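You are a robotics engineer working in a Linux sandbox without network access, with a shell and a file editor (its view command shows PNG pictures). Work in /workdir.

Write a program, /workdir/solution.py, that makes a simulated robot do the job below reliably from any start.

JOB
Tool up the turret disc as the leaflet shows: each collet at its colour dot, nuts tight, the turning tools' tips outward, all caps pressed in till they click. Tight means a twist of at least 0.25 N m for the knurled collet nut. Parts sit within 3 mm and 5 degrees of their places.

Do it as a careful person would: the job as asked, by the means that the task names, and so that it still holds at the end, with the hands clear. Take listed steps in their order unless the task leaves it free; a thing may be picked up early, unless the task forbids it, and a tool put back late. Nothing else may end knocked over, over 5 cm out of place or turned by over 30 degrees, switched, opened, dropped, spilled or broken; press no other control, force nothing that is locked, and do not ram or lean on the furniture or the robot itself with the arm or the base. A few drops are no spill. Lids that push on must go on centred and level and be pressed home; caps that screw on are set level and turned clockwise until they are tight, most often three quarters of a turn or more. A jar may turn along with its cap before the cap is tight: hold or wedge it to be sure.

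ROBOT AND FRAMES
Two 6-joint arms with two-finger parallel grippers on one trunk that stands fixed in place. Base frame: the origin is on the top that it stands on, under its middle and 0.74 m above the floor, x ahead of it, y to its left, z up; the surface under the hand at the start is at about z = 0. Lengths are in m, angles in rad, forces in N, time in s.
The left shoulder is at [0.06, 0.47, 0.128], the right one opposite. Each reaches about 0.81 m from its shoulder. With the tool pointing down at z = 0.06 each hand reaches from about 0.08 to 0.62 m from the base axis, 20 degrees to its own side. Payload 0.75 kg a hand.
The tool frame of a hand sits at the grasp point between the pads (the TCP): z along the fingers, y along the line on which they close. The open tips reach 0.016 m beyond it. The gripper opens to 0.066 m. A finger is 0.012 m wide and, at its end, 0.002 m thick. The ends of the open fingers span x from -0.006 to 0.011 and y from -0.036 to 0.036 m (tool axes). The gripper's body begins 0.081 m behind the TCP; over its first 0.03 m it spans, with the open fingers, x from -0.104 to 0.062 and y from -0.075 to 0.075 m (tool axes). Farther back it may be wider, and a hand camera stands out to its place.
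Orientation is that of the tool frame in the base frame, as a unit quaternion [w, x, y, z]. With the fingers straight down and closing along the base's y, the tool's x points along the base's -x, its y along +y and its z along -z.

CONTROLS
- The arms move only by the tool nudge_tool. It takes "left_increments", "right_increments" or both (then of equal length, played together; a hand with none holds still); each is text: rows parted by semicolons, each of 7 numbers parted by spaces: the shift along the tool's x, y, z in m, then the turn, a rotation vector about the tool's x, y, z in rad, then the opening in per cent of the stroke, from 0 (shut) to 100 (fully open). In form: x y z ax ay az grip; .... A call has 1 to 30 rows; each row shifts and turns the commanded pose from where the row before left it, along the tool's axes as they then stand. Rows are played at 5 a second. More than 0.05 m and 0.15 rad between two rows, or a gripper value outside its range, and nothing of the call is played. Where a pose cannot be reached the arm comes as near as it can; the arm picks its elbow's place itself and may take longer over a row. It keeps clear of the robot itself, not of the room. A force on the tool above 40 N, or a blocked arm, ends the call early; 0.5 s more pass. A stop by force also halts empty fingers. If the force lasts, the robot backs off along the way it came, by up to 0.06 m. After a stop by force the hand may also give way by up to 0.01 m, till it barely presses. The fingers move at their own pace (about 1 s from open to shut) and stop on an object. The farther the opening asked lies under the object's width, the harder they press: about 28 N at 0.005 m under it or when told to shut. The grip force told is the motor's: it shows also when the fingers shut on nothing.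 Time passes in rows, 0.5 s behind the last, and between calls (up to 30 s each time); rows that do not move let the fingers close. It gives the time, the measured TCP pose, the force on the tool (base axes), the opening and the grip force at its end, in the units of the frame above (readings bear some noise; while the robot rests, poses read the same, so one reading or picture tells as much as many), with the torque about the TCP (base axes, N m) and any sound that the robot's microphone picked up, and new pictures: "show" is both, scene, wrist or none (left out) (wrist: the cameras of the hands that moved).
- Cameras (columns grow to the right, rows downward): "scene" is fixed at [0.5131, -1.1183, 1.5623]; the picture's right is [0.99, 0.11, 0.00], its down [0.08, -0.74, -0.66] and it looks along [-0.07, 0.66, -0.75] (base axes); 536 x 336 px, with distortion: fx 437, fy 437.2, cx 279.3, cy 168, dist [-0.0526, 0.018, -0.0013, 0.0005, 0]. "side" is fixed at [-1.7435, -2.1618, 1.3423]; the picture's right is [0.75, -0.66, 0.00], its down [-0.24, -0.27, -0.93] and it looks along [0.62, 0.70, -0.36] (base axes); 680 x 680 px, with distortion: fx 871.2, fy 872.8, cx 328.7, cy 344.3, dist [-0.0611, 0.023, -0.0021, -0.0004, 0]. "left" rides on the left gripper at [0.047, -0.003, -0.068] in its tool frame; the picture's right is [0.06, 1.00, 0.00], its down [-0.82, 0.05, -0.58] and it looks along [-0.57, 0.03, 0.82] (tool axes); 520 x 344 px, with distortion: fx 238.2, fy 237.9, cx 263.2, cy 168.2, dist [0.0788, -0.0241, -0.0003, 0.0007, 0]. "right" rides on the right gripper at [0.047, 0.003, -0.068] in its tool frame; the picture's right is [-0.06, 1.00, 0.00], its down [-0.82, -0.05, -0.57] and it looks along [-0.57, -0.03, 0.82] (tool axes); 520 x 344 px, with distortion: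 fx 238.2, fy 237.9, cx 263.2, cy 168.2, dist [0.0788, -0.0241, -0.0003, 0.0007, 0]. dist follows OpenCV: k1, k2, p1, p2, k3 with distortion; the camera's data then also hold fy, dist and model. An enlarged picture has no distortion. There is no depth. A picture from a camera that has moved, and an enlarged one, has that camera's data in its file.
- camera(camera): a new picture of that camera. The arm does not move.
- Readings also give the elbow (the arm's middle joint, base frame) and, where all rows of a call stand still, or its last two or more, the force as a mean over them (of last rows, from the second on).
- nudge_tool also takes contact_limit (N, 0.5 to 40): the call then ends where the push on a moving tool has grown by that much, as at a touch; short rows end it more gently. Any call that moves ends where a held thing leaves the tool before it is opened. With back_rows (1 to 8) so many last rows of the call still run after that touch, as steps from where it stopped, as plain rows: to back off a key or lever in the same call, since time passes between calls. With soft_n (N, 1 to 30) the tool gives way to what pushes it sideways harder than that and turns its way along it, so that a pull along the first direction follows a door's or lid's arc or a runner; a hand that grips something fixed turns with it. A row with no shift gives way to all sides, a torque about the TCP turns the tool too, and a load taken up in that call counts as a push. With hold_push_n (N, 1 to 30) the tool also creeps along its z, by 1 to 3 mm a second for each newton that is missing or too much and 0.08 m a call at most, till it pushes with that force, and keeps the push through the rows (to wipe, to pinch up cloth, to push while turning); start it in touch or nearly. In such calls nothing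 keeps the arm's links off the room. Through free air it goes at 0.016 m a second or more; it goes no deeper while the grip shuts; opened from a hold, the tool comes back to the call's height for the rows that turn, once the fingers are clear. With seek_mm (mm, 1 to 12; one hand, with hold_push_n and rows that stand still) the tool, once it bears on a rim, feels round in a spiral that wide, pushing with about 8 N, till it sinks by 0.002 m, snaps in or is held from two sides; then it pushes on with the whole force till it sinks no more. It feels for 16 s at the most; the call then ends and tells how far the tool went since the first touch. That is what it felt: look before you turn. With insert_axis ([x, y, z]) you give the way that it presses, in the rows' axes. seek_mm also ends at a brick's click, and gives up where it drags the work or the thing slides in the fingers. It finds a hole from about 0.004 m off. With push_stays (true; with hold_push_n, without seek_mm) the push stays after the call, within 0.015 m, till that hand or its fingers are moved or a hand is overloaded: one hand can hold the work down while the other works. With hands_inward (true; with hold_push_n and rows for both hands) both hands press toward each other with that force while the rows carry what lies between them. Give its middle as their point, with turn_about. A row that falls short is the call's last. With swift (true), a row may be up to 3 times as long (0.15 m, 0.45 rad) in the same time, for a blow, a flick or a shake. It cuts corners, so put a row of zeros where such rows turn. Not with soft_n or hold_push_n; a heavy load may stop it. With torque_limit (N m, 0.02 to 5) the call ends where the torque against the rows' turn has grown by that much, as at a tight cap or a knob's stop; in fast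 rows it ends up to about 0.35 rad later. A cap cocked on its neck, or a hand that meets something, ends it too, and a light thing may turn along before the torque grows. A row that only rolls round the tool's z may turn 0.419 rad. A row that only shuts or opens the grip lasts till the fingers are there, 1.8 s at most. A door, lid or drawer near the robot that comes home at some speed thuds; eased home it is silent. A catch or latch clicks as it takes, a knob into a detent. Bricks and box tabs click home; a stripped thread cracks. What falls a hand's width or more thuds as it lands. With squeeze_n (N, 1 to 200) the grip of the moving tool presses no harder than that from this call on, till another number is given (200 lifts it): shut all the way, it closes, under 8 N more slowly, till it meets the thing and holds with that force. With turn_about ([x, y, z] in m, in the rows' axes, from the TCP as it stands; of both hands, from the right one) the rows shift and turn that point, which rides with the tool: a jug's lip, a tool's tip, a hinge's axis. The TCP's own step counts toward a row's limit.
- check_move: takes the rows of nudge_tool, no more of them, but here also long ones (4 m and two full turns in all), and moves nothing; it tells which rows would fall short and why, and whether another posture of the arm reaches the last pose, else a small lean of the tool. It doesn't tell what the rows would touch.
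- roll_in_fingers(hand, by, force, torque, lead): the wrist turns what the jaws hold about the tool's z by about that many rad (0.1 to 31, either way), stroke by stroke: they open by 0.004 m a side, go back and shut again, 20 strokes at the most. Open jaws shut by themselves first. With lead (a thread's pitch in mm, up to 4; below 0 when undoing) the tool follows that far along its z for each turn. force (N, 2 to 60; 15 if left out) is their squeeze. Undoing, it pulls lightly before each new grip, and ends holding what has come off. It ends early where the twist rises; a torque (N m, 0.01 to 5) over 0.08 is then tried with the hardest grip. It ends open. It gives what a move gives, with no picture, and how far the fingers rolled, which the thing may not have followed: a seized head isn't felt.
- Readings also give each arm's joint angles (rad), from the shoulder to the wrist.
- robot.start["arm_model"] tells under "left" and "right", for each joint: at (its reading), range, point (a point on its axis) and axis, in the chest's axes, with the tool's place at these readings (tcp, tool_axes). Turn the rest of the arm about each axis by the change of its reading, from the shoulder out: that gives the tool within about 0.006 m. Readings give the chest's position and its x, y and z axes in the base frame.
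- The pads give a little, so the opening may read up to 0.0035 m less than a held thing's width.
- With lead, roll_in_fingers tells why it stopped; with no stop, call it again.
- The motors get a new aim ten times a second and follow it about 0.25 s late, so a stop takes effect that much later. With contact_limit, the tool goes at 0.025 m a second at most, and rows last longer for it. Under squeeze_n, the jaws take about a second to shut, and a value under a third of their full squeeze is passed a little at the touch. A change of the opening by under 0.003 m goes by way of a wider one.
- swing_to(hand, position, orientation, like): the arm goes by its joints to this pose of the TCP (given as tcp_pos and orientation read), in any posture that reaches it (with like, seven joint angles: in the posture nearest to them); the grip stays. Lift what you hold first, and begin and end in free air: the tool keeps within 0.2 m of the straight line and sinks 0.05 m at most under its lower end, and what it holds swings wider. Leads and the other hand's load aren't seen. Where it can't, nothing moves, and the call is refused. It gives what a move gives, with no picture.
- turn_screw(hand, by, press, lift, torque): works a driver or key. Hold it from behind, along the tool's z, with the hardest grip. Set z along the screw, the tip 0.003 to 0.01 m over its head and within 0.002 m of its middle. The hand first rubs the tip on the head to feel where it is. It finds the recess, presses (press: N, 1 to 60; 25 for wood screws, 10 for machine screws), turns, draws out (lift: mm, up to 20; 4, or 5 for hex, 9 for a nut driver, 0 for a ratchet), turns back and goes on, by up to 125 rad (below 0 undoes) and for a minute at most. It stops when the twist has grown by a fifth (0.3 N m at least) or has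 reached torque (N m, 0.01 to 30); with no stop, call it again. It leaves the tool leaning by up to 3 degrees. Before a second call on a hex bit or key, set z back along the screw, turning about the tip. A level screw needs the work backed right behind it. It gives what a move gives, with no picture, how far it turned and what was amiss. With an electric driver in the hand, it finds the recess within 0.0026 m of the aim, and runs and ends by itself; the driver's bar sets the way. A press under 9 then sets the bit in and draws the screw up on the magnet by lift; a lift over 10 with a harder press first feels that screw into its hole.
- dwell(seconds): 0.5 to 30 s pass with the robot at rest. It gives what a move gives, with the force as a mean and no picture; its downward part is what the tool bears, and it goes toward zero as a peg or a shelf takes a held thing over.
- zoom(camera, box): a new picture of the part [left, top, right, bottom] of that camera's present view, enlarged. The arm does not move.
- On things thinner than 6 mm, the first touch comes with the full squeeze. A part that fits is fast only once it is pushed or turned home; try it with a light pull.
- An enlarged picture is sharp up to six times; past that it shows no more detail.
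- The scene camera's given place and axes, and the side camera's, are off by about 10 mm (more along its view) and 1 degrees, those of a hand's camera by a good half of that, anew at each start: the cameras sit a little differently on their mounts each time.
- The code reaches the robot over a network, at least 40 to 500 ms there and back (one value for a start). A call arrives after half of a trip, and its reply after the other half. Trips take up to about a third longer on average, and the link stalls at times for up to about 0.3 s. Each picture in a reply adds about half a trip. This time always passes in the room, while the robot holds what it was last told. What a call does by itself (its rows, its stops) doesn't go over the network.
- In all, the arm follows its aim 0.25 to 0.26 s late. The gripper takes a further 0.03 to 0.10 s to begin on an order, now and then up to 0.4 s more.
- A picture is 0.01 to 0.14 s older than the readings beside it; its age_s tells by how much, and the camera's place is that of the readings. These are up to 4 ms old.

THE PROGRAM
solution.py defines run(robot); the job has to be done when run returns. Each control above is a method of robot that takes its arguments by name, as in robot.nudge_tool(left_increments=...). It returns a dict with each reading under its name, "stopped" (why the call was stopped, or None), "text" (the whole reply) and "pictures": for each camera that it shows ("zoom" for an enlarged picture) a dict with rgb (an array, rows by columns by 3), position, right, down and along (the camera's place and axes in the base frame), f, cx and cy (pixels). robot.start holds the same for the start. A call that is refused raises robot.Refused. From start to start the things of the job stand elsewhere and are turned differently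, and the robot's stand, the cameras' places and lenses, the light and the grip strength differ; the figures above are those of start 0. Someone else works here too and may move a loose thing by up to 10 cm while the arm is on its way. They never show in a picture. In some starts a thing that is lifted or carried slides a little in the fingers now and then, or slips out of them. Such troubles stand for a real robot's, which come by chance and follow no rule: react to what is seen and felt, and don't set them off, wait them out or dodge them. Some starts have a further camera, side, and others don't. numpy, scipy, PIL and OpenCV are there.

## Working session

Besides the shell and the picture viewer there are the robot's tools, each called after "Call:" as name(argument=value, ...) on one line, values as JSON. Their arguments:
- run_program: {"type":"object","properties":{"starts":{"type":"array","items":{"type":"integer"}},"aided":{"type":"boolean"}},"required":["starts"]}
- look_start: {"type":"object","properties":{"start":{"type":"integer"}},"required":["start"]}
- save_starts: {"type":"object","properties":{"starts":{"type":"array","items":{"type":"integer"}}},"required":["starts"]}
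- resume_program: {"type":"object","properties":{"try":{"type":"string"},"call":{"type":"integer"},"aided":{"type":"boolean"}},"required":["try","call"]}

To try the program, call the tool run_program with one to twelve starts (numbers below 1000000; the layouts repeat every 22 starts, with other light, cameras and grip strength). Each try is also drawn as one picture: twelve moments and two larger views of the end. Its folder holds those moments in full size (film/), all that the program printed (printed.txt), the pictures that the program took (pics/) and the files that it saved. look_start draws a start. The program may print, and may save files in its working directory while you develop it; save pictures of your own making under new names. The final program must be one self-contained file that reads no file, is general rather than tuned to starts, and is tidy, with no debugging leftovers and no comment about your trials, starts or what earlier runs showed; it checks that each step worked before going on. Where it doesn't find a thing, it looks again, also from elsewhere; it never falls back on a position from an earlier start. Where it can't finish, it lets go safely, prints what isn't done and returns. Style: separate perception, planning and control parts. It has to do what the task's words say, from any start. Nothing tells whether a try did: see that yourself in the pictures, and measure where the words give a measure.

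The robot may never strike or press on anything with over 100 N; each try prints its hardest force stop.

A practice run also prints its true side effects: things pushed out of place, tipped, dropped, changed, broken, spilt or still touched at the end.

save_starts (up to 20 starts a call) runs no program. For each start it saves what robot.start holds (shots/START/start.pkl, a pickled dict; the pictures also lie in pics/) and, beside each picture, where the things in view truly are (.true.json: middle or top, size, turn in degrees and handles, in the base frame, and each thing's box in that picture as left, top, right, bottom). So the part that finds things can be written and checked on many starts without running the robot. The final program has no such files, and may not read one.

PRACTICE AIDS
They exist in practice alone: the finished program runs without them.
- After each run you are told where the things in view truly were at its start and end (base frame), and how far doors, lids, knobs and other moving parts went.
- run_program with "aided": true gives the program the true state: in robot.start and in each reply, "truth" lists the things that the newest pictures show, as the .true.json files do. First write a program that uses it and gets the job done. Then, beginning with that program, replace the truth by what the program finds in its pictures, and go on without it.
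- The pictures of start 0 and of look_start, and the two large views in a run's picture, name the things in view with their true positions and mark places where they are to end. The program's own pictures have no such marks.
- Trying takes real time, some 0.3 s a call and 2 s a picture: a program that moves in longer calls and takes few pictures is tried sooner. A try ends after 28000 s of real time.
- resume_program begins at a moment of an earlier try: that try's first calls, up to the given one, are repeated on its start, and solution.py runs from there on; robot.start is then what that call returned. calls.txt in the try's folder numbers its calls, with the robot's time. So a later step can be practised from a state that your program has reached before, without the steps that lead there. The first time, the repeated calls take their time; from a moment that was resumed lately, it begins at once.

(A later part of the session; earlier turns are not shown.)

```bash
cd /workdir; cat src/s_fitter.py src/t_job.py
```

```text
# =============================================================================
# Control: seating the parts
# =============================================================================

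class Fitter:
    """Does one step's work at the disc."""

    # Where each attempt aims, in millimetres off the seat as it is seen: along the fingers' width, and their stroke.
    PROBES = [(0.3, 0), (0.3, 0), (0.3, 0), (1.5, 0), (-1.1, 0), (0.3, 1.3), (0.3, -1.3), (2.6, 0), (-2.3, 0)]
    GENTLE = 8
    CAP_PUSH = 28
    FLUSH = 2.5
    TIGHT = 0.33
    SEEN, LIKELY, SURE = 0.3, 0.27, 0.38

    def __init__(self, crew, scout, handler, step):
        self.crew, self.world, self.scout, self.handler, self.step = crew, crew.world, scout, handler, step
        self.disc = self.world.all_of(DISC)[0]
        self.place = self.disc.frame @ step.place

    def fitted(self, kind):
        """The thing of a kind that is already fitted at this step's station, or None."""
        return next((thing for thing in self.world.all_of(kind)
                     if thing.fitted and np.linalg.norm((thing.frame - self.place)[:2, 3]) < 0.01), None)

    def sight_seat(self, arm):
        """The small motion from where the seat is held to be to where this hand sees it."""
        error = sight_fixed(self.world, arm.view(), self.disc, self.disc.frame).frame @ inverse(self.disc.frame)
        if self.step.seat is not DISC:
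            seat = self.fitted(self.step.seat)
            view = arm.zoom(apply(seat.frame, seat.shape.corners[seat.shape.corners[:, 2] > 0.02]), 4)
            fit = sight_fixed(self.world, view, seat, error @ seat.frame)
            if fit.support > self.SEEN:
                error = fit.frame @ inverse(seat.frame)
        return error

    def above(self, arm, target, height):
        """The tool's pose with the held part that many millimetres over the target."""
        return shift(z=height * MM) @ target @ inverse(arm.grip)

    def insert(self, hold):
        """Put the held part in its seat, unless it has moved so in the fingers that its way must be planned anew."""
        arm, step = self.crew.arm_for(hold), self.step
        thing, planned, hover = arm.held, arm.grip, step.entry + step.over + HOVER
        self.place = shift(z=(self.place - hold.frame)[2, 3]) @ hold.frame
        self.crew.go(arm, raised(arm.chain, self.above(arm, self.place, hover), RUN_UP))
        snaps = self.crew.link.snaps
        for probe in self.PROBES:
            self.handler.check_grip(arm)
            if np.abs(apply(arm.grip, thing.shape.corners) - apply(planned, thing.shape.corners)).max() > 7 * MM:
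                return
            arm.move([self.above(arm, self.place, hover)], straight=True, speed=0.07)
            if self.lower(arm, probe) or self.crew.link.snaps > snaps:
                break
            arm.relax()
            arm.glide(self.above(arm, self.place, hover - 14), UP, step=0.014, give=0.02)
            arm.move([raised(arm.chain, self.above(arm, self.place, hover), RUN_UP)], straight=True, speed=0.1)
        else:
            raise Trouble(f"the {thing.kind.name} does not go in")
        if step.kind in CAPS:
            self.press(arm, snaps)
        arm.relax()
        reached = (thing.frame - self.place)[2, 3] / MM
        thing.frame = self.place
        self.handler.let_go(arm, hold.opening)
        if step.kind in CAPS:
            self.snap_in(arm, thing, snaps)
        elif self.inspect(arm, thing, step.proud, reached) > step.proud + self.FLUSH:
            raise Trouble(f"the {thing.kind.name} has not gone all the way in")
        thing.frame, thing.fitted = self.place, True

    def lower(self, arm, probe):
        """Let the held part down into its seat, aiming off by the probe; whether it went in."""
        step, foot, across = self.step, arm.grip[:3, 3], arm.tool[:3, 1]
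        target = shift(*(probe[0] * np.cross(across, UP) + probe[1] * across) * MM) @ self.sight_seat(arm) @ self.place
        if step.over and not arm.glide(self.above(arm, target, step.entry + 14), -UP, foot, 7 * MM):
            return False
        arm.glide(self.above(arm, target, step.entry + 2), -UP, foot, 4 * MM)
        return np.linalg.norm((arm.held.frame - target)[:2, 3]) < 1.8 * MM and self.sink(arm, target)

    def sink(self, arm, target):
        """Go down till the held part is home, resists, or is pushed aside; whether it is well inside its seat."""
        step, limit = self.step, np.clip(arm.force[2], 0, 8) + self.GENTLE
        for count in range(16):
            offset = (arm.held.frame - target)[:3, 3] / MM
            height, astray = offset[2], np.linalg.norm(offset[:2]) > 3
            if height < step.proud + 1 or astray or arm.force[2] > limit or arm.push[2] < -6 * MM:
                break
            stride = min(4 if height > step.entry - 4 else 8, height - step.proud + 1)
            if not arm.nudge(-np.r_[offset[:2] * (count == 0), stride] * MM):
                return False
        return not astray and height < (step.entry - 2.5 if step.kind in CAPS else 0.6 * step.entry)

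    def press(self, arm, snaps):
        """Push straight down, harder and harder, until there is a click."""
        for _ in range(9):
            if self.crew.link.snaps > snaps or arm.force[2] > self.CAP_PUSH or not arm.nudge(-UP * 5 * MM):
                break

    def snap_in(self, arm, thing, snaps):
        """Press on a cap with shut fingers until it has clicked."""
        for _ in range(3):
            if self.crew.link.snaps > snaps:
                return
            start, axes = arm.tool, arm.tool[:3, :3]
            self.inspect(arm, thing, self.step.proud, self.step.entry)
            self.crew.go(arm, start)
            tips = finger_shape(0).corners @ axes.T
            lowest = tips[tips[:, 2] < tips[:, 2].min() + 2 * MM].mean(axis=0)
            tool = pose(apply(thing.frame, (0, 0, thing.shape.bounds[1, 2])) - lowest, axes)
            arm.set_opening(0)
            arm.move([shift(z=0.02) @ tool], straight=True, speed=0.1)
            arm.glide(tool, -UP, step=5 * MM)
            self.press(arm, snaps)
            arm.glide(shift(z=0.03) @ tool, UP, step=0.016, give=0.02)
            arm.opening = arm.STROKE
            arm.move([tool @ shift(z=-BACK_OFF)], straight=True, speed=0.1)
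        if self.crew.link.snaps == snaps:
            raise Trouble(f"the {thing.kind.name} does not click in")

    def inspect(self, arm, thing, expected, highest):
        """Look that the part stands on its seat's axis; returns how many millimetres it is above its place."""
        guesses = [shift(z=height * MM) @ self.place for height in (expected, *np.arange(0, highest + 3, 4))]
        floor = -np.inf if self.step.over else self.place[2, 3] + self.step.entry * MM
        view = arm.zoom(np.vstack([apply(frame, thing.shape.corners * (1.3, 1.3, 1)) for frame in guesses]), 4)
        score, frame = sight_seated(self.world, [view], thing, guesses, floor)
        if score < self.SURE or abs(self.height_of(frame) - expected) > self.FLUSH:
            views = self.scout.close_ups([apply(self.place, thing.shape.middle)], 0.045, thing)
            score, frame = max((score, frame), sight_seated(self.world, views, thing, guesses, floor), key=lambda seen: seen[0])
        if score < self.LIKELY:
            thing.fitted = False
            raise Trouble(f"the {thing.kind.name} is not in its seat", thing.middle)
        thing.frame = frame
        return self.height_of(frame)

    def height_of(self, frame):
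        middle = self.step.kind.shape.middle
        return (apply(frame, middle) - apply(self.place, middle))[2] / MM

    def tighten(self, nut):
        """Screw a nut down, stroke by stroke, until it is tight."""
        chain, tools = plan_stroke([arm.chain for arm in self.crew.arms], Obstacles(self.world.bodies(nut)), self.place)
        if chain is None:
            raise Trouble("no hand gets at the nut")
        arm = next(arm for arm in self.crew.arms if arm.chain is chain)
        self.crew.go(arm, tools[0] @ shift(z=-BACK_OFF))
        height = np.clip(self.inspect(arm, nut, self.step.proud, self.step.proud), 0, self.step.proud)
        arm.opening = NUT_OPENING
        self.crew.go(arm, shift(z=height * MM) @ tools[0] @ shift(z=-BACK_OFF))
        self.handler.reach(arm, nut, shift(z=height * MM) @ tools[0])
        turns, friction = (len(tools) - 1) * STROKE_STEP / (2 * math.pi), [0.1]
        for _ in range(math.ceil(5.5 / turns)):
            self.handler.shut(arm, nut, NUT.bands[0].width)
            height = max(0.0, height - NUT_LEAD * turns)
            stroke = stroke_from(arm.tool, shift(z=(height - 2) * MM) @ tools)
            resists = arm.move(stroke, straight=True, near=True, torque_limit=0.3)["stopped"]
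            friction += [] if resists else [arm.torque[2]]
            arm.set_opening(NUT_OPENING)
            arm.move(stroke_from(arm.tool, shift(z=height * MM) @ tools[::-1]), straight=True)
            if resists and self.wrench(arm, nut, np.median(friction)):
                break
        else:
            raise Trouble("the nut does not come tight")
        arm.relax()
        self.handler.let_go(arm, NUT_OPENING)
        if self.inspect(arm, nut, 0, self.step.proud) > self.FLUSH:
            raise Trouble("the nut binds before it is down")
        nut.frame = self.place

    def wrench(self, arm, nut, friction):
        """Twist the nut on by small steps; whether it holds against the twist that makes it tight."""
        self.handler.shut(arm, nut, NUT.bands[0].width)
        axis, most = shift(*apply(arm.tool, PAD[:3, 3])), 0.0
        for _ in range(12):
            arm.steer(axis @ turn(UP, -0.04) @ inverse(axis))
            most = max(most, arm.torque[2] - friction)
            if most > self.TIGHT + 0.07:
                break
        return most > self.TIGHT
# =============================================================================
# The job
# =============================================================================

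class Job:
    ATTEMPTS = 16

    def __init__(self, crew):
        self.crew, self.world = crew, crew.world
        self.chains = [arm.chain for arm in crew.arms]
        self.scout, self.handler = Scout(crew), Handler(crew)
        self.to_do = list(STEPS)
        self.holds = []   # what the hands are trying just now

    def router(self, step, thing):
        return Router(self.world, self.chains, step, thing, self.world.all_of(DISC)[0].frame @ step.place)

    @staticmethod
    def source(arm):
        return InHand(arm.chain, arm.held.kind, arm.grasp._replace(frame=inverse(arm.grip)))

    def loose(self, kind):
        return [thing for thing in self.world.all_of(kind) if not thing.fitted]

    def fetch(self, step):
        """Pick up the part that can best be brought to the step's seat."""
        if not self.loose(step.kind):
            self.scout.hunt([step.kind] * (len(self.world.all_of(step.kind)) + 1), 4)
        routers = [self.router(step, thing) for thing in self.loose(step.kind)]
        if not routers:
            raise GiveUp(f"no {step.kind.name} was found")
        route, router = min(((router.direct(router.picks), router) for router in routers), key=lambda pair: pair[0].cost)
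        for other in routers:
            better = other.indirect(other.picks, route)
            if better is not route:
                route, router = better, other
        if route.cost == np.inf:
            route, router = min(((router.aside(router.picks), router) for router in routers), key=lambda pair: pair[0].cost)
        if route.cost == np.inf:
            raise Trouble(f"no hand can get at the {step.kind.name}", router.thing.middle)
        self.holds = [route.start]
        self.handler.pick(router.thing, route.start)

    def carry_on(self, fitter, arm):
        """Take the held part one leg further."""
        router = self.router(fitter.step, arm.held)
        sources = [self.source(arm)]
        route = router.indirect(sources, router.direct(sources))
        if route.cost == np.inf:
            route = router.aside(sources)
        if route.cost == np.inf:
            route = router.anyhow(*sources)
        self.holds = [hold for hold in (route.end, route.taker) if hold.chain]
        if route.way == "seat":
            fitter.insert(route.end)
        elif route.way == "table":
            self.handler.set_down(route.end)
        elif route.way == "air":
            self.handler.hand_over(route.end, route.taker)
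        else:
            raise Trouble(f"there is no way on for the {arm.held.kind.name}")

    def advance(self, step):
        """Do the next piece of a step's work; returns whether the step is done."""
        fitter = Fitter(self.crew, self.scout, self.handler, step)
        thing, arm = fitter.fitted(step.kind), next((arm for arm in self.crew.arms if arm.held), None)
        self.holds = []
        if thing and step.kind is NUT:
            fitter.tighten(thing)
        elif arm:
            self.carry_on(fitter, arm)
        elif not thing:
            self.fetch(step)
        return thing is not None

    def recover(self, trouble):
        """Draw the hands clear, and look again where things may have changed."""
        self.world.setbacks += [hold.tool for hold in self.holds]
        self.holds = []
        for arm in sorted(self.crew.arms, key=lambda arm: arm.held is not None):
            self.handler.draw_clear(arm)
        if trouble.spot is not None:
            self.scout.look_again(trouble.spot)

    def persist(self, what, attempt):
        """Repeat an attempt, recovering from what goes wrong, until it says that it is done."""
        self.world.setbacks, pending = [], None
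        for _ in range(self.ATTEMPTS):
            try:
                if pending:
                    self.recover(pending)
                pending = None
                if attempt():
                    return
            except Trouble as trouble:
                print(f"{what}: {trouble}")
                pending = trouble
        raise GiveUp(f"too much went wrong with {what}")

    def work(self):
        self.persist("the survey", self.scout.survey)
        while self.to_do:
            self.persist(self.to_do[0], lambda: self.advance(self.to_do[0]))
            del self.to_do[0]

    def withdraw(self):
        """Put down whatever is held, and take the hands clear."""
        for arm in sorted(self.crew.arms, key=lambda arm: arm.held is None):
            self.handler.draw_clear(arm)
            if arm.held:
                router, source = self.router(self.to_do[0], arm.held), self.source(arm)
                route = cheapest([router.aside([source]), router.anyhow(source)])
                if route.cost == np.inf:
                    raise Trouble(f"there is no safe place for the {arm.held.kind.name}")
                self.handler.set_down(route.end)
            self.crew.park(arm)
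        return True


def run(robot):
    job = Job(Crew(robot))
    try:
        job.work()
    except (GiveUp, ArithmeticError, LookupError, ValueError) as reason:
        print(f"Stopped: {reason}")
    try:
        job.persist("clearing the hands", job.withdraw)
    except GiveUp as reason:
        print(f"Stopped: {reason}")
    print("Not done: " + "; ".join(map(str, job.to_do)) if job.to_do else "The disc is tooled up.")
```

```bash
cd /workdir; cat src/h_search.py src/i_survey.py src/j_tracking.py src/g_world.py
```

```text
LOOKALIKES = {"steel": ("grey", "white", "steel"), "white": ("grey", "white"), "yellow": ("yellow", "gold"),
              "gold": ("yellow", "gold")}
REFLECTIONS = {"steel": ("table", "black"), "black": ("grey",)}


def find_disc_in(view):
    """The disc's pose from its three colour dots and its edges, or None."""
    level = (DISC_LEVEL + HUB_HEIGHT) * MM
    spots = []
    for colour in COLLET_STATIONS:
        _, _, stats, centres = cv2.connectedComponentsWithStats(view.colours[colour].astype(np.uint8))
        centres = centres[(stats[:, 4] > 12) & (stats[:, 4] < 2500)]
        spots.append(view.on_level(centres, level)[:, :2] @ (1, 1j) if len(centres) else [])
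    pattern = np.array([dot(colour)[:2, 3] @ (1, 1j) for colour in COLLET_STATIONS])
    offsets, eye, fits = pattern - pattern.mean(), view.frame[:3, 3], []
    for triple in map(np.array, itertools.product(*spots)):
        factor = np.vdot(offsets, triple - triple.mean()) / np.vdot(offsets, offsets)
        if abs(abs(factor) - 1) < 0.25 and np.abs(factor * offsets - triple + triple.mean()).max() < 8 * MM:
            centre = triple.mean() - factor * pattern.mean()
            place = eye + ((centre.real, centre.imag, level) - eye) / abs(factor) - UP * HUB_HEIGHT * MM
            fits.append(fit_pose(DISC.shape, pose(place, rot(UP * np.angle(factor))), [view],
                                 np.array([12, 8, 6, 4, 2]) * MM, [0.02] * 3 + [0.05] * 3))
    return max((fit for fit in fits if fit.support > 0.42), key=lambda fit: fit.support, default=None)


class Search:
    """Finds things in a set of placed views, by their colours first and then by their edges."""

    PLAIN = 0.46
    LIKELY = 0.38

    def __init__(self, world, views, *apart_from, floor=-np.inf):
        self.world, self.views, self.apart_from = world, views, apart_from
        self.floor = floor   # the level below which what is sought is hidden

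    def unexplained(self, view, colour, bodies):
        """Pixels of the colour that no known thing accounts for; NaN where one would look the same."""
        expected = cv2.dilate(view.paint(bodies), np.ones((3, 3)))
        alike = np.isin(expected, [COLOURS.index(name) for name in LOOKALIKES.get(colour, (colour,))])
        if colour == "steel":
            alike |= (expected == COLOURS.index("black")) & ~view.colours["white"]
        glint = 0.5 * (colour == "black") * (view.colours["grey"] & ~view.colours["white"] & (expected == 0))
        return np.where(alike, np.nan, np.maximum(view.colours[colour], glint))

    def seeds(self, kind, most, near=None, within=None):
        """Places on the table and on the fixtures where something of the kind's colour stands out."""
        world = self.world
        ground = world.ground(world.grid)
        points = world.grid + (ground + min(kind.shape.radius * 0.6, 0.035))[..., None] * UP
        bodies = world.bodies()
        heat = world.mosaic(self.views, [self.unexplained(view, kind.colour, bodies) for view in self.views], points)
        heat *= world.on_table & (ground < 0.075)
        if near is not None:
            heat *= np.linalg.norm(points[..., :2] - near[:2], axis=-1) < within
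        size = min(kind.shape.radius, 0.12) / world.CELL
        heat = cv2.GaussianBlur(heat, (0, 0), 0.3 * size)
        spots = []
        while len(spots) < most and heat.max() > 0.08:
            row, column = np.unravel_index(heat.argmax(), heat.shape)
            spots.append(world.grid[row, column] + UP * ground[row, column])
            cv2.circle(heat, (int(column), int(row)), int(max(0.8 * size, 4)), 0, -1)
        return spots

    def best_views(self, spot, radius, count, bodies):
        """The views that show a place best."""
        ring = spot + np.vstack([np.pad(regular(8, radius * 0.7), ((0, 0), (0, 1))), (0, 0, 0)])
        merits = []
        for view in self.views:
            spots = apply(inverse(view.frame), ring)
            clear = view.shows(view.project(spots)) & (spots[:, 2] > 0.03)
            for shape, frame in bodies:
                if clear.any() and shape.radius > 0.1:
                    back = inverse(frame)
                    clear &= ~shape.hides(apply(back, ring), apply(back, view.frame[:3, 3]))
            merits.append(clear.mean() ** 3 * view.focal[0] / np.linalg.norm(spots[-1]))
        return [self.views[i] for i in np.argsort(merits)[::-1][:count] if merits[i] > 0.15 * max(merits)]

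    @staticmethod
    def slide(shape, frame, views, reach):
        """The level shift that lays the shape's outline best on the views' edges, and its score."""
        steps = np.linspace(-reach, reach, 17)
        moves = np.stack(np.meshgrid(steps, steps, [0.0]), axis=-1).reshape(-1, 3)
        middle = apply(frame, shape.middle)
        scores, total = np.zeros(len(moves)), 10.0
        for view in views:
            _, pixels, normals, weights = outline_in(view, shape, inverse(view.frame) @ frame)
            every = len(pixels) // 60 + 1
            offsets = view.pixels(middle + moves) - view.pixels(middle)
            u, v = np.rint(pixels[::every, None] + offsets).astype(int).T
            bins = np.rint(np.arctan2(normals[::every, 1], normals[::every, 0]) * 8 / math.pi).astype(int) % 8
            scores += view.edge_maps[bins, v.clip(0, view.height - 1), u.clip(0, view.width - 1)] @ weights[::every]
            total += weights[::every].sum()
        return scores.max() / total, shift(*moves[scores.argmax()]) @ frame

    def colour_agreement(self, shape, frame, view, strays, bodies):
        """How well the shape's silhouette covers its colours, and no more of them is left beside it."""
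        def range_of(body, place):
            return np.linalg.norm(apply(place, body.middle) - view.frame[:3, 3])

        distance = range_of(shape, frame)
        rack = self.world.rack_round(frame)
        painted = view.paint([(shape, frame)], rack.frame[2, 3] if rack else self.floor)
        clear = ~view.blocked & (view.paint([b for b in bodies if b[0].radius < 0.1 and range_of(*b) < distance]) == 0)
        inside = (painted > 0) & clear
        if inside.sum() < 10:
            return 0.0, 0.0
        right = 0.0
        for number in np.unique(painted[inside]):
            name, area = COLOURS[number], inside & (painted == number)
            glints = np.any([view.colours[other][area] for other in REFLECTIONS.get(name, (name,))], axis=0)
            right += np.maximum(view.colours[name][area], 0.6 * glints) @ np.where(np.isnan(strays[area]), 0.5, 1)
        width = 2 * int(0.012 * view.focal[0] / distance) + 1
        beside = (cv2.dilate(painted, np.ones((width, width))) > 0) & (painted == 0) & clear
        return right / (inside.sum() + (strays[beside] == 1).sum()), math.sqrt(inside.sum())

    def judge(self, kind, guesses, views, reaches, spread, known=False):
        """Fit each guess to the views; returns the best (score, pose). A known thing may be inside another."""
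        bodies = self.world.bodies(*self.apart_from)
        strays = [self.unexplained(view, kind.colour, bodies) for view in views]
        results = [(0.0, guesses[0])]
        for frame in guesses:
            fit = fit_pose(kind.shape, frame, views, np.array(reaches) * MM, spread, others=bodies)
            if known or self.world.has_room(kind.shape, fit.frame):
                shares, sizes = np.transpose([self.colour_agreement(kind.shape, fit.frame, view, stray, bodies)
                                              for view, stray in zip(views, strays)])
                support = fit.support * fit.seen / (fit.seen + 10)
                results.append((math.sqrt(support * (shares @ sizes) / max(sizes.sum(), 1)), fit.frame))
        return max(results, key=lambda result: result[0])

    def identify(self, kind, spot):
        """The best resting pose for a thing of the kind near a spot on the ground: (score, pose)."""
        shape = kind.shape
        views = self.best_views(spot + UP * min(0.6 * shape.radius, 0.04), shape.radius, 4, self.world.bodies())
        if not views:
            return 0.0, shift(*spot)
        large = shape.radius > 0.1
        guesses = []
        for rest in kind.free_rests:
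            slid = [self.slide(shape, shift(*spot) @ turn(UP, angle) @ rest, views[:3], max(0.018, 0.3 * shape.radius))
                    for angle in kind.headings(rest, (6 if large else 15) * DEG)]
            guesses += sorted(slid, key=lambda guess: -guess[0])[:3]
        guesses = [frame for _, frame in sorted(guesses, key=lambda guess: -guess[0])[:6]]
        if large:
            return self.judge(kind, guesses, views, (20, 12, 8, 5, 3), [20 * MM, 20 * MM, 0.3 * MM, 0.05 * DEG, 0.05 * DEG, 10 * DEG])
        return self.judge(kind, guesses, views, (5, 3, 2, 1.5), [5 * MM, 5 * MM, 1.5 * MM, 3 * DEG, 3 * DEG, 10 * DEG])

    def identify_upright(self, kind, hole):
        """The best pose for a thing of the kind that stands in a hole: (score, pose)."""
        views = self.best_views(apply(hole, (0, 0, 0.04)), 0.015, 3, self.world.bodies())
        if not views:
            return 0.0, hole
        guesses = [self.slide(kind.shape, hole @ turn(UP, angle), views, 5 * MM) for angle in kind.headings(hole, 45 * DEG)]
        guesses = [frame for _, frame in sorted(guesses, key=lambda guess: -guess[0])[:3]]
        return self.judge(kind, guesses, views, (3, 2, 1.2), [3 * MM, 3 * MM, MM, 2 * DEG, 2 * DEG, 10 * DEG])

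    def find_racked(self, kinds, rack):
        """Share the listed things out among the rack's holes, and add those that are borne out to the world."""
        layouts = []
        for frame in RACK.twins(rack.frame):
            layouts.append([])
            for row, holes in RACK_ROWS:
                row = [kind for kind in row if kind in kinds]
                sightings = [[self.identify_upright(kind, frame @ hole) for hole in holes] for kind in row]
                gains = np.array([[max(score - self.LIKELY, 0) for score, _ in line] for line in sightings])
                gains = gains.reshape(len(row), len(holes))
                layouts[-1] += [(gains[i, k], row[i], sightings[i][k][1]) for i, k in zip(*linear_sum_assignment(-gains))]
        for gain, kind, frame in max(layouts, key=lambda layout: sum(entry[0] for entry in layout)):
            if gain > 0:
                self.world.add(kind, frame)

    def find(self, kinds, near=None, within=None):
        """Add to the world those of the listed things that are plainly seen.

        Returns them, and the (score, kind, pose) of doubtful sightings of the others.
        """
        wanted, found, tried = list(kinds), [], []
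        for _ in range(4):
            for kind in dict.fromkeys(wanted):
                for spot in self.seeds(kind, wanted.count(kind) + 3, near, within):
                    if not any(k is kind and np.linalg.norm(spot - s) < 0.012 for k, s, _, _ in tried):
                        tried.append((kind, spot, *self.identify(kind, spot)))
            before = len(found)
            for kind, _, score, frame in sorted(tried, key=lambda entry: -entry[2]):
                if score > self.PLAIN and kind in wanted and self.world.has_room(kind.shape, frame):
                    found.append(self.world.add(kind, frame))
                    wanted.remove(kind)
            if not wanted or len(found) == before:
                break
            tried = [entry for entry in tried
                     if all(np.linalg.norm(entry[1] - thing.middle) > 0.1 for thing in found[before:])]
        doubtful = [(score, kind, frame) for kind, _, score, frame in tried if kind in wanted and score > 0.25]
        return found, sorted(doubtful, key=lambda entry: -entry[0])
class Survey:
    """Makes sense of the first pictures: calibrates the arms and finds the fixtures."""

    def __init__(self, world, chains):
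        self.world, self.chains = world, chains
        self.calibration = Calibration(chains)
        self.disc = next(iter(world.all_of(DISC)), None)
        self.used = set()

    def learn_camera(self, views):
        """Take a hand camera's colour cast from the table and its seat on the mount from the fingers."""
        chain = views[0].chain
        teal = np.vstack([view.table_colour() for view in views])
        chain.camera_gains = TABLE_COLOUR / np.median(teal, axis=0).astype(np.float32)
        steady = copy.copy(views[0])
        steady.__dict__ = {name: value for name, value in vars(steady).items() if name not in vars(View)}
        steady.rgb = np.median([view.rgb for view in views], axis=0).astype(np.uint8)
        steady.blocked = np.zeros_like(steady.blocked)
        fingers, tool = finger_shape(round(steady.gap / MM, 1)), steady.frame @ inverse(chain.true_mount())
        fits = [fit_pose(fingers, tool @ shift(x, y, z), [steady], np.array([6, 4, 3, 2, 1, 0.6, 0.6]) * MM,
                         [6 * MM] * 3 + [0.5 * DEG] * 3, prior=tool)
                for x, y, z in np.vstack([np.zeros(3), np.eye(3), -np.eye(3)]) * (6 * MM, 6 * MM, 10 * MM)]
        fit = max(fits, key=lambda fit: fit.support)
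        if fit.support > 0.5:
            self.calibration.add(steady, None, fit)
        chain.calibrated = True

    def update(self, views):
        self.calibration.solve()
        for view in views:
            view.relocate()

    def find_disc(self, views):
        """Add the views that show the disc's three dots; returns whether both arms have seen it."""
        self.update(views)
        for view in views:
            fit = None if view in self.used else find_disc_in(view)
            if fit:
                self.disc = self.disc or self.world.add(DISC, fit.frame)
                self.calibration.add(view, self.disc, fit)
                self.used.add(view)
        self.update(views)
        return {view.chain for view in self.used} == set(self.chains)

    def refine(self, views):
        """Add the views that show only a part of the disc."""
        for view in views:
            if view not in self.used:
                fit = fit_pose(DISC.shape, self.disc.frame, [view], np.array([10, 7, 5, 3, 2]) * MM, [0.01] * 3 + [0.03] * 3)
                if fit.support > 0.45 and fit.seen > 120:
                    self.calibration.add(view, self.disc, fit)
                    self.used.add(view)
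        self.update(views)
# =============================================================================
# Perception: keeping track of a part in close views
# =============================================================================

def sight_resting(world, view, thing):
    """The (score, pose) of a thing that should still be about where it was."""
    spread = [4 * MM, 4 * MM, 0.4 * MM, 0.5 * DEG, 0.5 * DEG, 5 * DEG]
    search = Search(world, [view], thing)
    guesses = [thing.frame, search.slide(thing.shape, thing.frame, [view], 8 * MM)[1]]
    return search.judge(thing.kind, guesses, [view], (4, 3, 2, 1, 0.7), spread, known=True)


def between_fingers(grip, grasp):
    """The part's pose in the tool as shut fingers allow it: it can only slide and pivot between them."""
    return twist(untwist(grip @ grasp.frame) * (1, 0, 1, 0, 1, 0)) @ inverse(grasp.frame)


def sight_held(view, tool, shape, grip, others=()):
    """Fit a held part, allowing that it has slid or pivoted between the fingers."""
    def fit(x, z, angle, reaches=(2, 1.4, 1, 0.7, 0.5)):
        slid = shift(x * MM, 0, z * MM) @ PAD @ turn(Y_AXIS, angle * DEG) @ inverse(PAD)
        return fit_pose(shape, tool @ slid @ grip, [view], np.array(reaches) * MM,
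                        [1.5 * MM, 0.4 * MM, 1.5 * MM, 0.5 * DEG, 2 * DEG, 0.7 * DEG], tool[:3, :3], others)

    best = max((fit(x, z, 0) for x, z in ((0, 0), (1.5, 0), (-1.5, 0), (0, 2), (0, -2))), key=lambda found: found.support)
    down = -tool[2, [0, 2]]
    far = itertools.product((0, 4, 8, -4), (0, 7, -7, 15, -15, 25, -25)) if best.support < 0.5 else ((4, 0), (8, 0))
    other = max((fit(*down * depth, angle, (3, 2, 1.4, 1, 0.7, 0.5)) for depth, angle in far), key=lambda found: found.support)
    return other if other.support > 1.15 * best.support else best


def sight_seated(world, views, thing, guesses, floor):
    """The (score, pose) of a part that is on its seat's axis, near one of these poses and most likely the first."""
    search, spread = Search(world, views, thing, floor=floor), [0.6 * MM, 0.6 * MM, 1.5 * MM, DEG, DEG, 2 * DEG]
    results = [search.judge(thing.kind, [guess], views, (2.5, 2, 1.4, 1, 0.7), spread, known=True) for guess in guesses]
    return max(results, key=lambda result: result[0] * (1.1 if result is results[0] else 1))


def sight_fixed(world, view, thing, frame):
    """Fit a thing on the disc, or the disc itself, for the small error of the arm's present posture."""
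    return fit_pose(thing.shape, frame, [view], np.array([3, 2, 1.5, 1, 0.7]) * MM,
                    [1.5 * MM, 1.5 * MM, MM, 0.25 * DEG, 0.25 * DEG, 0.3 * DEG], others=world.bodies(thing))


def sight_offered(view, thing, hand, tool):
    """Fit a part that the other hand holds out."""
    return fit_pose(thing.shape, thing.frame, [view], np.array([5, 4, 3, 2, 1.4, 1, 0.7]) * MM,
                    [2 * MM] * 3 + [1 * DEG] * 3, others=[(hand, tool)])
# =============================================================================
# Perception: what is where
# =============================================================================

class Thing:
    def __init__(self, kind, frame):
        self.kind = kind
        self.shape = kind.shape
        self.frame = frame
        self.fitted = False   # whether it is in its place on the disc

    @property
    def middle(self):
        return apply(self.frame, self.shape.middle)


class World:
    CELL = 5 * MM

    def __init__(self, chains):
        self.things = [Thing(MAST, np.eye(4))] + [Thing(ARM_BASE, shift(*chain.shoulder[:2])) for chain in chains]
        self.grid = np.stack(np.meshgrid(np.arange(-0.2, 0.9, self.CELL), np.arange(-0.8, 0.95, self.CELL), [0.0],
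                                         indexing="ij"), axis=-1)[:, :, 0]
        self.setbacks = []   # tool poses at which the present step has gone wrong
        self.on_table = (self.grid[..., 0] > -0.06) & (np.abs(self.grid[..., 1] - 0.1) < 0.7)

    def add(self, kind, frame):
        self.things.append(Thing(kind, frame))
        return self.things[-1]

    def all_of(self, kind):
        return [thing for thing in self.things if thing.kind is kind]

    def bodies(self, *apart_from):
        """(shape, pose) of the things, the large ones first."""
        things = sorted(self.things, key=lambda thing: -thing.shape.radius)
        return [(thing.shape, thing.frame) for thing in things if thing not in apart_from]

    def rack_round(self, frame):
        """The rack, if a thing at this pose stands in one of its holes."""
        for rack in self.all_of(RACK):
            if frame[2, 2] > 0.95 and rack.shape.distance_to(apply(inverse(rack.frame), [frame[:3, 3] + UP * 4 * MM])) < -2 * MM:
                return rack
        return None

    def has_room(self, shape, frame):
        """Whether a shape could be at this pose without lying inside a known thing."""
        core = apply(frame, shape.middle + 0.75 * (np.vstack([shape.corners, shape.middle]) - shape.middle))
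        return all(other.distance_to(apply(inverse(place), core)).min() > -2 * MM
                   for other, place in self.bodies(self.rack_round(frame)))

    def ground(self, points):
        """The height of the level surface that a thing would rest on at each point."""
        heights = np.zeros(points.shape[:-1])
        for thing in self.things:
            if thing.kind in (DISC, PLATE, RACK, ARM_BASE):
                local = apply(inverse(thing.frame), points)[..., :2]
                for solid in thing.shape.solids:
                    walls = np.abs(solid.normals[:, 2]) < 0.5
                    inside = (local @ solid.normals[walls, :2].T < solid.offsets[walls]).all(axis=-1)
                    heights = np.where(inside, np.maximum(heights, solid.corners[:, 2].max() + thing.frame[2, 3]), heights)
        return heights

    def mosaic(self, views, maps, points):
        """The mean of the views' maps at the points, nearer views counting more; NaN marks no evidence."""
        total, weights = np.zeros(points.shape[:2]), np.full(points.shape[:2], 1.0)
        for view, values in zip(views, maps):
            spots = apply(inverse(view.frame), points)
            values = np.where(view.blocked, np.nan, values).astype(np.float32)
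            seen = cv2.remap(values, view.project(spots).astype(np.float32), None, cv2.INTER_NEAREST, borderValue=np.nan)
            weight = (np.isfinite(seen) & (spots[..., 2] > 0.03)) * (0.6 / np.linalg.norm(spots, axis=-1)) ** 4
            total += weight * np.nan_to_num(seen)
            weights += weight
        return total / weights

    def find_table(self, views):
        teal = self.mosaic(views, [view.colours["table"] for view in views], self.grid) > 0.4
        teal = cv2.morphologyEx(teal.astype(np.uint8), cv2.MORPH_OPEN, np.ones((7, 7)))
        self.on_table = cv2.fillConvexPoly(teal.copy(), cv2.convexHull(cv2.findNonZero(teal)), 1) > 0
```

```bash
cd /workdir; cat src/l_grasps.py src/n_routes.py
```

```text
# =============================================================================
# Planning: grasps
# =============================================================================

BACK_OFF = 0.07


class Grasp(NamedTuple):
    """A way to hold a part: the tool's pose in the part's frame, and the width that the fingers meet."""
    frame: np.ndarray
    width: float
    cost: float = 0.0
    family: tuple = ()   # the same for grasps that come from the same direction
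    held: bool = False   # whether a hand has the part so just now


class Hold(NamedTuple):
    """An arm's grasp on a part that is at a certain pose, and the opening with which it comes and goes."""
    cost: float
    chain: Chain = None
    grasp: Grasp = None
    frame: np.ndarray = None
    opening: float = 0.0

    @property
    def tool(self):
        return self.frame @ self.grasp.frame


NO_HOLD = Hold(np.inf)


def cheapest(choices):
    return min(choices, key=lambda choice: choice[0])


def pitched(height, azimuth, pitch, bite):
    """The tool, pitched from a part's axis, with its fingertips `bite` beyond a point on that axis."""
    return (shift(z=height) @ turn(UP, azimuth) @ turn(Y_AXIS, pitch) @ POINTING_DOWN
            @ shift(-PAD_X, 0, bite - TIP_Z))


@lru_cache(maxsize=None)
def grasps_of(kind):
    grasps = []
    pitches = np.union1d(np.arange(-170, 181, 10), (-25, -15, -5, 5, 15, 25))
    for band in kind.bands:
        azimuths = range(0, 360 // (kind.symmetry or 360), 360 // (band.sides or 24))
        heights = np.linspace(band.bottom + 3, band.top - 1, min(10, int((band.top - band.bottom) / 2.5) + 1))
        for height, bite, pitch in itertools.product(heights, (2.5, 6, 10), pitches):
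            sine, cosine = abs(math.sin(pitch * DEG)) + 1e-6, math.cos(pitch * DEG)
            ahead, behind = min(bite / (abs(cosine) + 1e-6), 5.5 / sine), min(16, 6.5 / sine)
            below, above = (ahead, behind) if cosine > 0 else (behind, ahead)
            low, high = max(band.bottom, height - below), min(band.top, height + above)
            if high - low < 5:
                continue
            overhang = abs((low + high) / 2 - kind.shape.middle[2] / MM) * sine
            cost = (band.cost + 2.5 * ramp(high - low, 13, 5) + 0.2 * (pitch < 0) + 0.01 * overhang
                    + sine * ramp(bite, 9, 2.5) * (0.3 if band.sides else 1.2))
            grasps += [Grasp(pitched(height * MM, azimuth * DEG, pitch * DEG, bite * MM), band.width, cost,
                             (band, azimuth, pitch)) for azimuth in azimuths]
    return grasps


def lowest_point(tools, tips_only=False):
    """How low the hand reaches at each of these poses."""
    corners = hand_shape(40).corners
    corners = corners[corners[:, 2] > 0] if tips_only else corners[ConvexHull(corners).vertices]
    return (tools[..., 2, :3] @ corners.T).min(axis=-1) + tools[..., 2, 3]


def crampedness(chain, tools):
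    """A cost for fingers in the room round its own base that an arm keeps clear of."""
    costs, near = np.zeros(len(tools)), np.linalg.norm((tools[:, :3, 3] - chain.shoulder)[:, :2], axis=1) < 0.23
    fingers = hand_shape(56).skin[hand_shape(56).skin[:, 2] > -0.06][::8]
    spots = tools[near, None, :3, 3] + fingers @ tools[near, :3, :3].swapaxes(1, 2)
    gaps = np.maximum(np.linalg.norm((spots - chain.shoulder)[..., :2], axis=-1) - 0.112, spots[..., 2] - 0.08)
    costs[near] = 8 * ramp(gaps.min(axis=1), 0.02, -0.012)
    return costs


SNUGNESS = {}


def snugness(kind, grasp):
    """A cost for a hand that comes near the rest of the part; infinite where the two would meet."""
    key = kind, grasp.frame.tobytes()
    if key not in SNUGNESS and not grasp.held:
        alone, hand = Obstacles([(kind.shape, np.eye(4))], table=False), hand_shape(round(grasp.width) + 3)
        SNUGNESS[key] = next((cost for deeper, cost in ((0, np.inf), (2.5, 0.5))
                              if alone.clearance(hand, grasp.frame @ shift(z=deeper * MM)) < 0.9 * MM), 0.0)
    return 0.0 if grasp.held else SNUGNESS[key]


def way_in(tool):
    return [tool @ shift(z=-back) for back in (0, 0.012, 0.028, 0.048, BACK_OFF)]


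def hand_at(opening):
    return [(hand_shape(round(opening)), np.eye(4))]


class Options:
    """How well one arm can use each grasp on a part at each of some places.

    places[p] lists the poses, all alike to look at, that the part may have at place p. rise is how far
    it travels straight up from there or down to there; floor is the level of what it stands on or in;
    lean is the cost of a tool at 45 degrees, and blind that of a camera that looks past what lies below.
    """

    def __init__(self, chain, obstacles, kind, grasps, places, rise=0.0, floor=0.0, lean=0.4, blind=0.0):
        self.chain, self.obstacles, self.kind, self.grasps = chain, obstacles, kind, grasps
        self.places, self.rise, self.floor = np.array(places), rise, floor
        self.leeway = int(grasps[0].held)   # a part that is in the hand may go nearer to the limits
        self.least_gap = (1.2 - 0.8 * self.leeway) * MM
        self.own = np.array([grasp.cost for grasp in grasps])
        self.rough = self.awkwardness(self.places @ np.array([grasp.frame for grasp in grasps])[:, None, None], lean, blind)
        self.bound = self.rough.min(axis=2)
        self.known = {}

    def awkwardness(self, tools, lean, blind):
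        costs = np.full(tools.shape[:-2], np.inf)
        downward = (tools[..., 2, 2] < 0.2) & (tools[..., 2, 3] > -TIP_Z)
        downward[downward] = lowest_point(tools[downward], tips_only=True) > self.floor + self.least_gap
        downward[downward] = lowest_point(tools[downward]) > self.least_gap
        tools = tools[downward]
        ends = [tools, shift(z=self.rise) @ tools, tools @ shift(z=-BACK_OFF * 0.7)]
        joints = [self.chain.joints_for(end) for end in ends]
        swings = np.max([np.abs(q - joints[0]).max(axis=-1) for q in joints], axis=0)
        strains = [self.chain.strain(end, self.kind in HOLDERS, self.leeway) for end in ends]
        costs[downward] = (np.max(strains, axis=0) + ramp(swings, 0.45, 0.9) + np.where(swings > 0.9 + 0.2 * self.leeway, np.inf, 0)
                           + lean * (np.arccos(np.clip(-tools[:, 2, 2], -1, 1)) / (45 * DEG)) ** 2
                           + blind * ramp(tools[:, 2, :3] @ self.chain.mount[:3, 2], -0.65, -0.3)
                           + self.obstacles.wariness(tools) + crampedness(self.chain, tools))
        return costs

    def best(self, i, place=0):
        """The best hold with grasp i at a place; its cost leaves out the grasp's own."""
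        if (i, place) not in self.known:
            grasp, hold = self.grasps[i], NO_HOLD
            costs = self.rough[i, place] + snugness(self.kind, grasp)
            for k in np.argsort(costs):
                if costs[k] >= hold.cost - 0.1:
                    break
                frame = self.places[place, k]
                crowding, opening = self.crowding(frame @ grasp.frame, grasp.width)
                hold = cheapest([hold, Hold(costs[k] + crowding, self.chain, grasp, frame, opening)])
            self.known[i, place] = hold
        return self.known[i, place]

    def crowding(self, tool, width):
        """The cost of the hand's nearness to other things, and the opening that makes it least."""
        least = self.obstacles.clearance_along(hand_at(width), [tool])
        if least < self.least_gap:
            return np.inf, 0
        rising = line(tool, shift(z=self.rise) @ tool, 0.02)[1:]
        least = min(least, self.obstacles.clearance_along(hand_at(width), rising) + 2 * MM)
        costs = []
        for narrowness, more in enumerate((16, 8)):
            opening = min(66, round(width) + more)
            room = min(least, self.obstacles.clearance_along(hand_at(opening), way_in(tool)))
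            costs.append((1.5 * ramp(room, 7 * MM, MM) + 0.6 * narrowness if room > self.least_gap else np.inf, opening))
            if room >= least:
                break
        return min(costs)


class InHand:
    """The one option for a part that an arm already holds."""

    def __init__(self, chain, kind, grasp):
        self.chain, self.kind, self.grasps = chain, kind, [grasp._replace(cost=0.0)]
        self.own, self.bound = np.zeros(1), np.zeros((1, 1))

    def best(self, i, place=0):
        return Hold(0.0, self.chain, self.grasps[0])


def best_grasp(stages, place=0, patience=250):
    """The cost of the grasp that serves all the stages best, and its hold at each of them."""
    own = stages[0].own
    bounds = own + sum(stage.bound[:, place] for stage in stages)
    best = (np.inf, [NO_HOLD] * len(stages))
    for count, i in enumerate(np.argsort(bounds)):
        if bounds[i] >= best[0] - 0.015 * count or (count > patience and best[0] < np.inf):
            break
        cost, holds = own[i], []
        for stage in stages:
            if cost < best[0]:
                holds.append(stage.best(i, place))
                cost += holds[-1].cost
        best = cheapest([best, (cost, holds)])
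    return best


def best_place(sides, costs, patience=25):
    """The cost of the place that suits all the sides best, each with a grasp of its own, and their holds."""
    bounds = costs + sum((side.own[:, None] + side.bound).min(axis=0) for side in sides)
    best = (np.inf, [NO_HOLD] * len(sides))
    for count, place in enumerate(np.argsort(bounds)[:patience]):
        if bounds[place] >= best[0] - 0.15 * count:
            break
        results = [best_grasp([side], place) for side in sides]
        best = cheapest([best, (costs[place] + sum(cost for cost, _ in results), [holds[0] for _, holds in results])])
    return best


def shortlist(stage, allowed, count=10):
    """Good grasps from different directions that work at a stage, with its cost added to theirs."""
    bounds = np.where(allowed, stage.own + stage.bound[:, 0], np.inf)
    tries, chosen = Counter(), {}
    for i in np.argsort(bounds):
        grasp = stage.grasps[i]
        if bounds[i] == np.inf or len(chosen) == count or sum(tries.values()) > 150:
            break
        if grasp.family not in chosen and tries[grasp.family] < 8 and snugness(stage.kind, grasp) < np.inf:
            tries[grasp.family] += 1
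            if stage.best(i).cost < np.inf:
                chosen[grasp.family] = grasp._replace(cost=grasp.cost + stage.best(i).cost)
    return list(chosen.values())
# =============================================================================
# Planning: how a part gets to its place
# =============================================================================

class Route(NamedTuple):
    """The next leg of a part's way: to its "seat", to the "table", or through the "air" to the taker."""
    cost: float
    way: str = ""
    start: Hold = NO_HOLD
    end: Hold = NO_HOLD
    taker: Hold = NO_HOLD


NO_ROUTE = Route(np.inf)
HOVER = 24    # how many millimetres above its seat's mouth a part is held while the seat is looked at
RUN_UP = 0.032   # a straight way of this length takes up the joints' play


@lru_cache(maxsize=None)
def meeting_places():
    """Poses, above everything on the disc, at which a part may change hands."""
    turns = [turn(UP, yaw * DEG) @ turn(Y_AXIS, tilt * DEG) @ turn(UP, spin * DEG)
             for yaw in range(0, 360, 30) for tilt in range(0, 181, 30) for spin in range(0, 360, 30)]
    return np.array([shift(x, y, 0.22) @ turned for x in (0.24, 0.34) for y in (-0.06, 0.06) for turned in turns])


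def free_spots(world, bodies, chains, count=14):
    """Roomy places on the table that the arms reach easily, and what each costs."""
    inside = cv2.erode(world.on_table.astype(np.uint8), np.ones((25, 25)))[::4, ::4] > 0
    spots = world.grid[::4, ::4][inside & (world.grid[::4, ::4, 0] > 0.09)]
    room = np.min([shape.distance_to(apply(inverse(frame), spots + UP * height))
                   for shape, frame in bodies for height in (0.01, 0.04)], axis=0)
    costs = 2 * ramp(room, 0.11, 0.045)
    for chain in chains:
        costs += ramp(np.abs(np.linalg.norm((spots - chain.shoulder)[:, :2], axis=1) - 0.4), 0.05, 0.25)
    chosen = []
    for i in np.argsort(costs):
        if len(chosen) < count and room[i] > 0.045 and all(np.linalg.norm(spots[i] - spots[k]) > 0.055 for k in chosen):
            chosen.append(i)
    return spots[chosen], costs[chosen]


class Router:
    """Finds the best way for one part to its seat: in one grasp if that is easy, else by a change of grasp."""

    EASY = 5.0
    CHANGE = 3.0

    def __init__(self, world, chains, step, thing, target):
        self.world, self.chains, self.step, self.thing, self.target = world, chains, step, thing, target
        self.kind = step.kind
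        self.bodies = world.bodies(thing)
        self.obstacles = Obstacles(self.bodies, setbacks=world.setbacks)

    def options(self, chain, grasps, frames, **details):
        return Options(chain, self.obstacles, self.kind, grasps, [self.kind.twins(frame) for frame in frames], **details)

    def at_seat(self, chain, grasps, short=0.0):
        entry, over = self.step.entry * MM, self.step.over * MM
        return self.options(chain, grasps, [shift(z=short) @ self.target], rise=entry + over + HOVER * MM - short,
                            lean=1.2, blind=2, floor=self.target[2, 3] + entry * (not over))

    @cached_property
    def seats(self):
        return {chain: self.at_seat(chain, grasps_of(self.kind)) for chain in self.chains}

    @cached_property
    def picks(self):
        floor = self.world.ground(self.thing.middle)
        return [self.options(chain, grasps_of(self.kind), [self.thing.frame], rise=0.04, floor=floor) for chain in self.chains]

    def direct(self, sources):
        """The best route in one grasp. A part that is already held may be left to sink the last of its way."""
        routes = []
        for source in sources:
            seats = [(0, self.seats[source.chain])] if not isinstance(source, InHand) else [
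                (extra, self.at_seat(source.chain, source.grasps, short * MM))
                for extra, short in ((0, 3), (3, max(5, 0.4 * self.step.entry)))]
            for extra, seat in seats:
                cost, holds = best_grasp([source, seat])
                routes.append(Route(cost + extra, "seat", *holds))
        return cheapest(routes)

    def indirect(self, sources, best):
        """The best route with a change of grasp, or the given one if that is no worse."""
        upright, *other_rests = self.kind.rests
        searches = [lambda source: self.by_air(source)]
        if self.kind.stands:
            searches.insert(0, lambda source: self.by_table(source, upright))
        searches += [lambda source, rest=rest: self.by_table(source, rest) for rest in other_rests]
        for count, search in enumerate(searches):
            if best.cost > self.EASY + 4 * count:
                best = cheapest([best] + [search(source) for source in sources])
        return best

    def on_table(self, stage, rest, frames):
        """The options to put down, or take up, the part in a resting pose with a grasp that suits the stage."""
        tools = self.kind.twins(rest) @ np.array([grasp.frame for grasp in stage.grasps])[:, None]
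        grasps = shortlist(stage, (lowest_point(tools) > 1.2 * MM).any(axis=1))
        return grasps and self.options(stage.chain, grasps, frames, rise=0.03)

    def by_table(self, source, rest, onward=True):
        """Put the part down; with onward, so that an arm can take it from there straight to its seat."""
        routes = [NO_ROUTE]
        rolls = abs(rest[2, 2]) < 0.9 and not self.kind.symmetry
        for seat in self.seats.values() if onward else [source]:
            if np.isinf(seat.bound).all() or np.isinf(source.bound).all():
                continue
            spots, costs = free_spots(self.world, self.bodies, {source.chain, seat.chain})
            headings = self.kind.headings(rest, 30 * DEG)
            frames = [shift(*spot) @ turn(UP, angle) @ rest for spot in spots for angle in headings]
            sides = [self.on_table(stage, rest, frames) for stage in ((source, seat) if onward else (source,))]
            if frames and all(sides):
                cost, (end, *_) = best_place(sides, np.repeat(costs, len(headings)))
                if cost < np.inf:
                    routes.append(Route(cost + self.CHANGE + 3 * rolls, "table", self.start_for(source, end), end))
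        return cheapest(routes)

    @staticmethod
    def start_for(source, hold):
        return source.best(next(i for i, grasp in enumerate(source.grasps) if grasp.frame is hold.grasp.frame))

    def by_air(self, source):
        """Hand the part to the other arm, in a grasp with which that one can seat it."""
        seat = next(options for chain, options in self.seats.items() if chain is not source.chain)
        gives, takes = (np.flatnonzero(np.isfinite(stage.bound[:, 0])) for stage in (source, seat))
        if not len(gives) or not len(takes):
            return NO_ROUTE
        spins = self.kind.twins(np.eye(4), 4)
        give_tools = np.array([source.grasps[i].frame for i in gives])
        take_tools = spins[:, None] @ np.array([seat.grasps[i].frame for i in takes])
        give_costs, take_costs = ((stage.own + stage.bound[:, 0])[some] for stage, some in ((source, gives), (seat, takes)))
        pairs = self.nearness(give_tools, take_tools)
        for _ in range(400):
            spin, a, b = np.unravel_index((pairs + give_costs[:, None] + take_costs).argmin(), pairs.shape)
            if np.isinf(pairs[spin, a, b] + give_costs[a] + take_costs[b]):
                break
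            start, end = source.best(gives[a]), seat.best(takes[b])
            exact = source.own[gives[a]] + start.cost, seat.own[takes[b]] + end.cost
            if exact != (give_costs[a], take_costs[b]):
                give_costs[a], take_costs[b] = exact
                continue
            route = self.meeting(start, end._replace(grasp=end.grasp._replace(frame=take_tools[spin, b])))
            if route.cost < np.inf:
                return route._replace(cost=route.cost + sum(exact) + pairs[spin, a, b] + self.CHANGE + 1)
            alike = [[stage.grasps[i].family == hold.grasp.family for i in some]
                     for stage, some, hold in ((source, gives, start), (seat, takes, end))]
            pairs[spin][np.ix_(*alike)] += 0.4
            pairs[spin, a, b] = np.inf
        return NO_ROUTE

    @staticmethod
    def nearness(gives, takes):
        """A rough cost for how near two hands on one part come to each other."""
        pads = [(tools @ (PAD_X, 0, TIP_Z - 5 * MM, 1))[..., 2].astype(np.float32) for tools in (gives, takes)]
        apart = np.abs(pads[0][:, None] - pads[1][:, None])
        facing, crossed = (gives[:, :3, axis].astype(np.float32) @ takes[..., :3, axis].swapaxes(1, 2).astype(np.float32)
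                           for axis in (2, 1))
        costs = 2 * ramp(facing, -0.5, 0.1) + 2 * ramp(apart, 0.028, 0.012) * (0.3 + 0.7 * crossed ** 2)
        return np.where((facing > 0.2) | ((apart < 0.013) & (np.abs(crossed) > 0.5)), np.inf, costs)

    def meeting(self, giver, taker):
        """The route by which one hold's hand passes the part to the other's, if they leave each other room."""
        room = ROOMY
        for mover, stayer in ((giver, taker), (taker, giver)):
            still = Obstacles([(hand_shape(round(stayer.grasp.width)), stayer.grasp.frame)], table=False)
            room = min(room, still.clearance_along(hand_at(mover.grasp.width + 12), way_in(mover.grasp.frame)))
        if room < 4 * MM:
            return NO_ROUTE
        frames = meeting_places() @ shift(*-self.kind.shape.middle)
        sides = [Options(hold.chain, self.obstacles, self.kind, [hold.grasp._replace(cost=0.0)], frames[:, None], lean=0.1)
                 for hold in (giver, taker)]
        wrists = [(frames @ hold.grasp.frame @ (0, 0, -hold.chain.hand, 1))[:, 1] for hold in (giver, taker)]
        apart = (wrists[0] - wrists[1]) * np.sign(giver.chain.shoulder[1])
        cost, holds = best_place(sides, np.where(apart > 0.2, ramp(apart, 0.3, 0.2), np.inf))
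        if cost == np.inf:
            return NO_ROUTE
        end, taking = (hold._replace(opening=min(66, hold.grasp.width + 12)) for hold in holds)
        return Route(cost + ramp(room, 10 * MM, 4 * MM), "air", giver, end, taking)

    def aside(self, sources):
        """Put the part down in a roomier place, upright if that can be done."""
        routes = [self.by_table(source, rest, onward=False) for rest in self.kind.free_rests for source in sources]
        return cheapest(routes)

    def anyhow(self, source):
        """Bring a held part as near to the table as the hand can, whichever way up that leaves it."""
        tool = POINTING_DOWN
        frame = tool @ inverse(source.grasps[0].frame)
        lowest = min(apply(frame, self.kind.shape.corners)[:, 2].min(), lowest_point(tool) - 3 * MM)
        return self.by_table(source, shift(z=-lowest) @ frame, onward=False)
```

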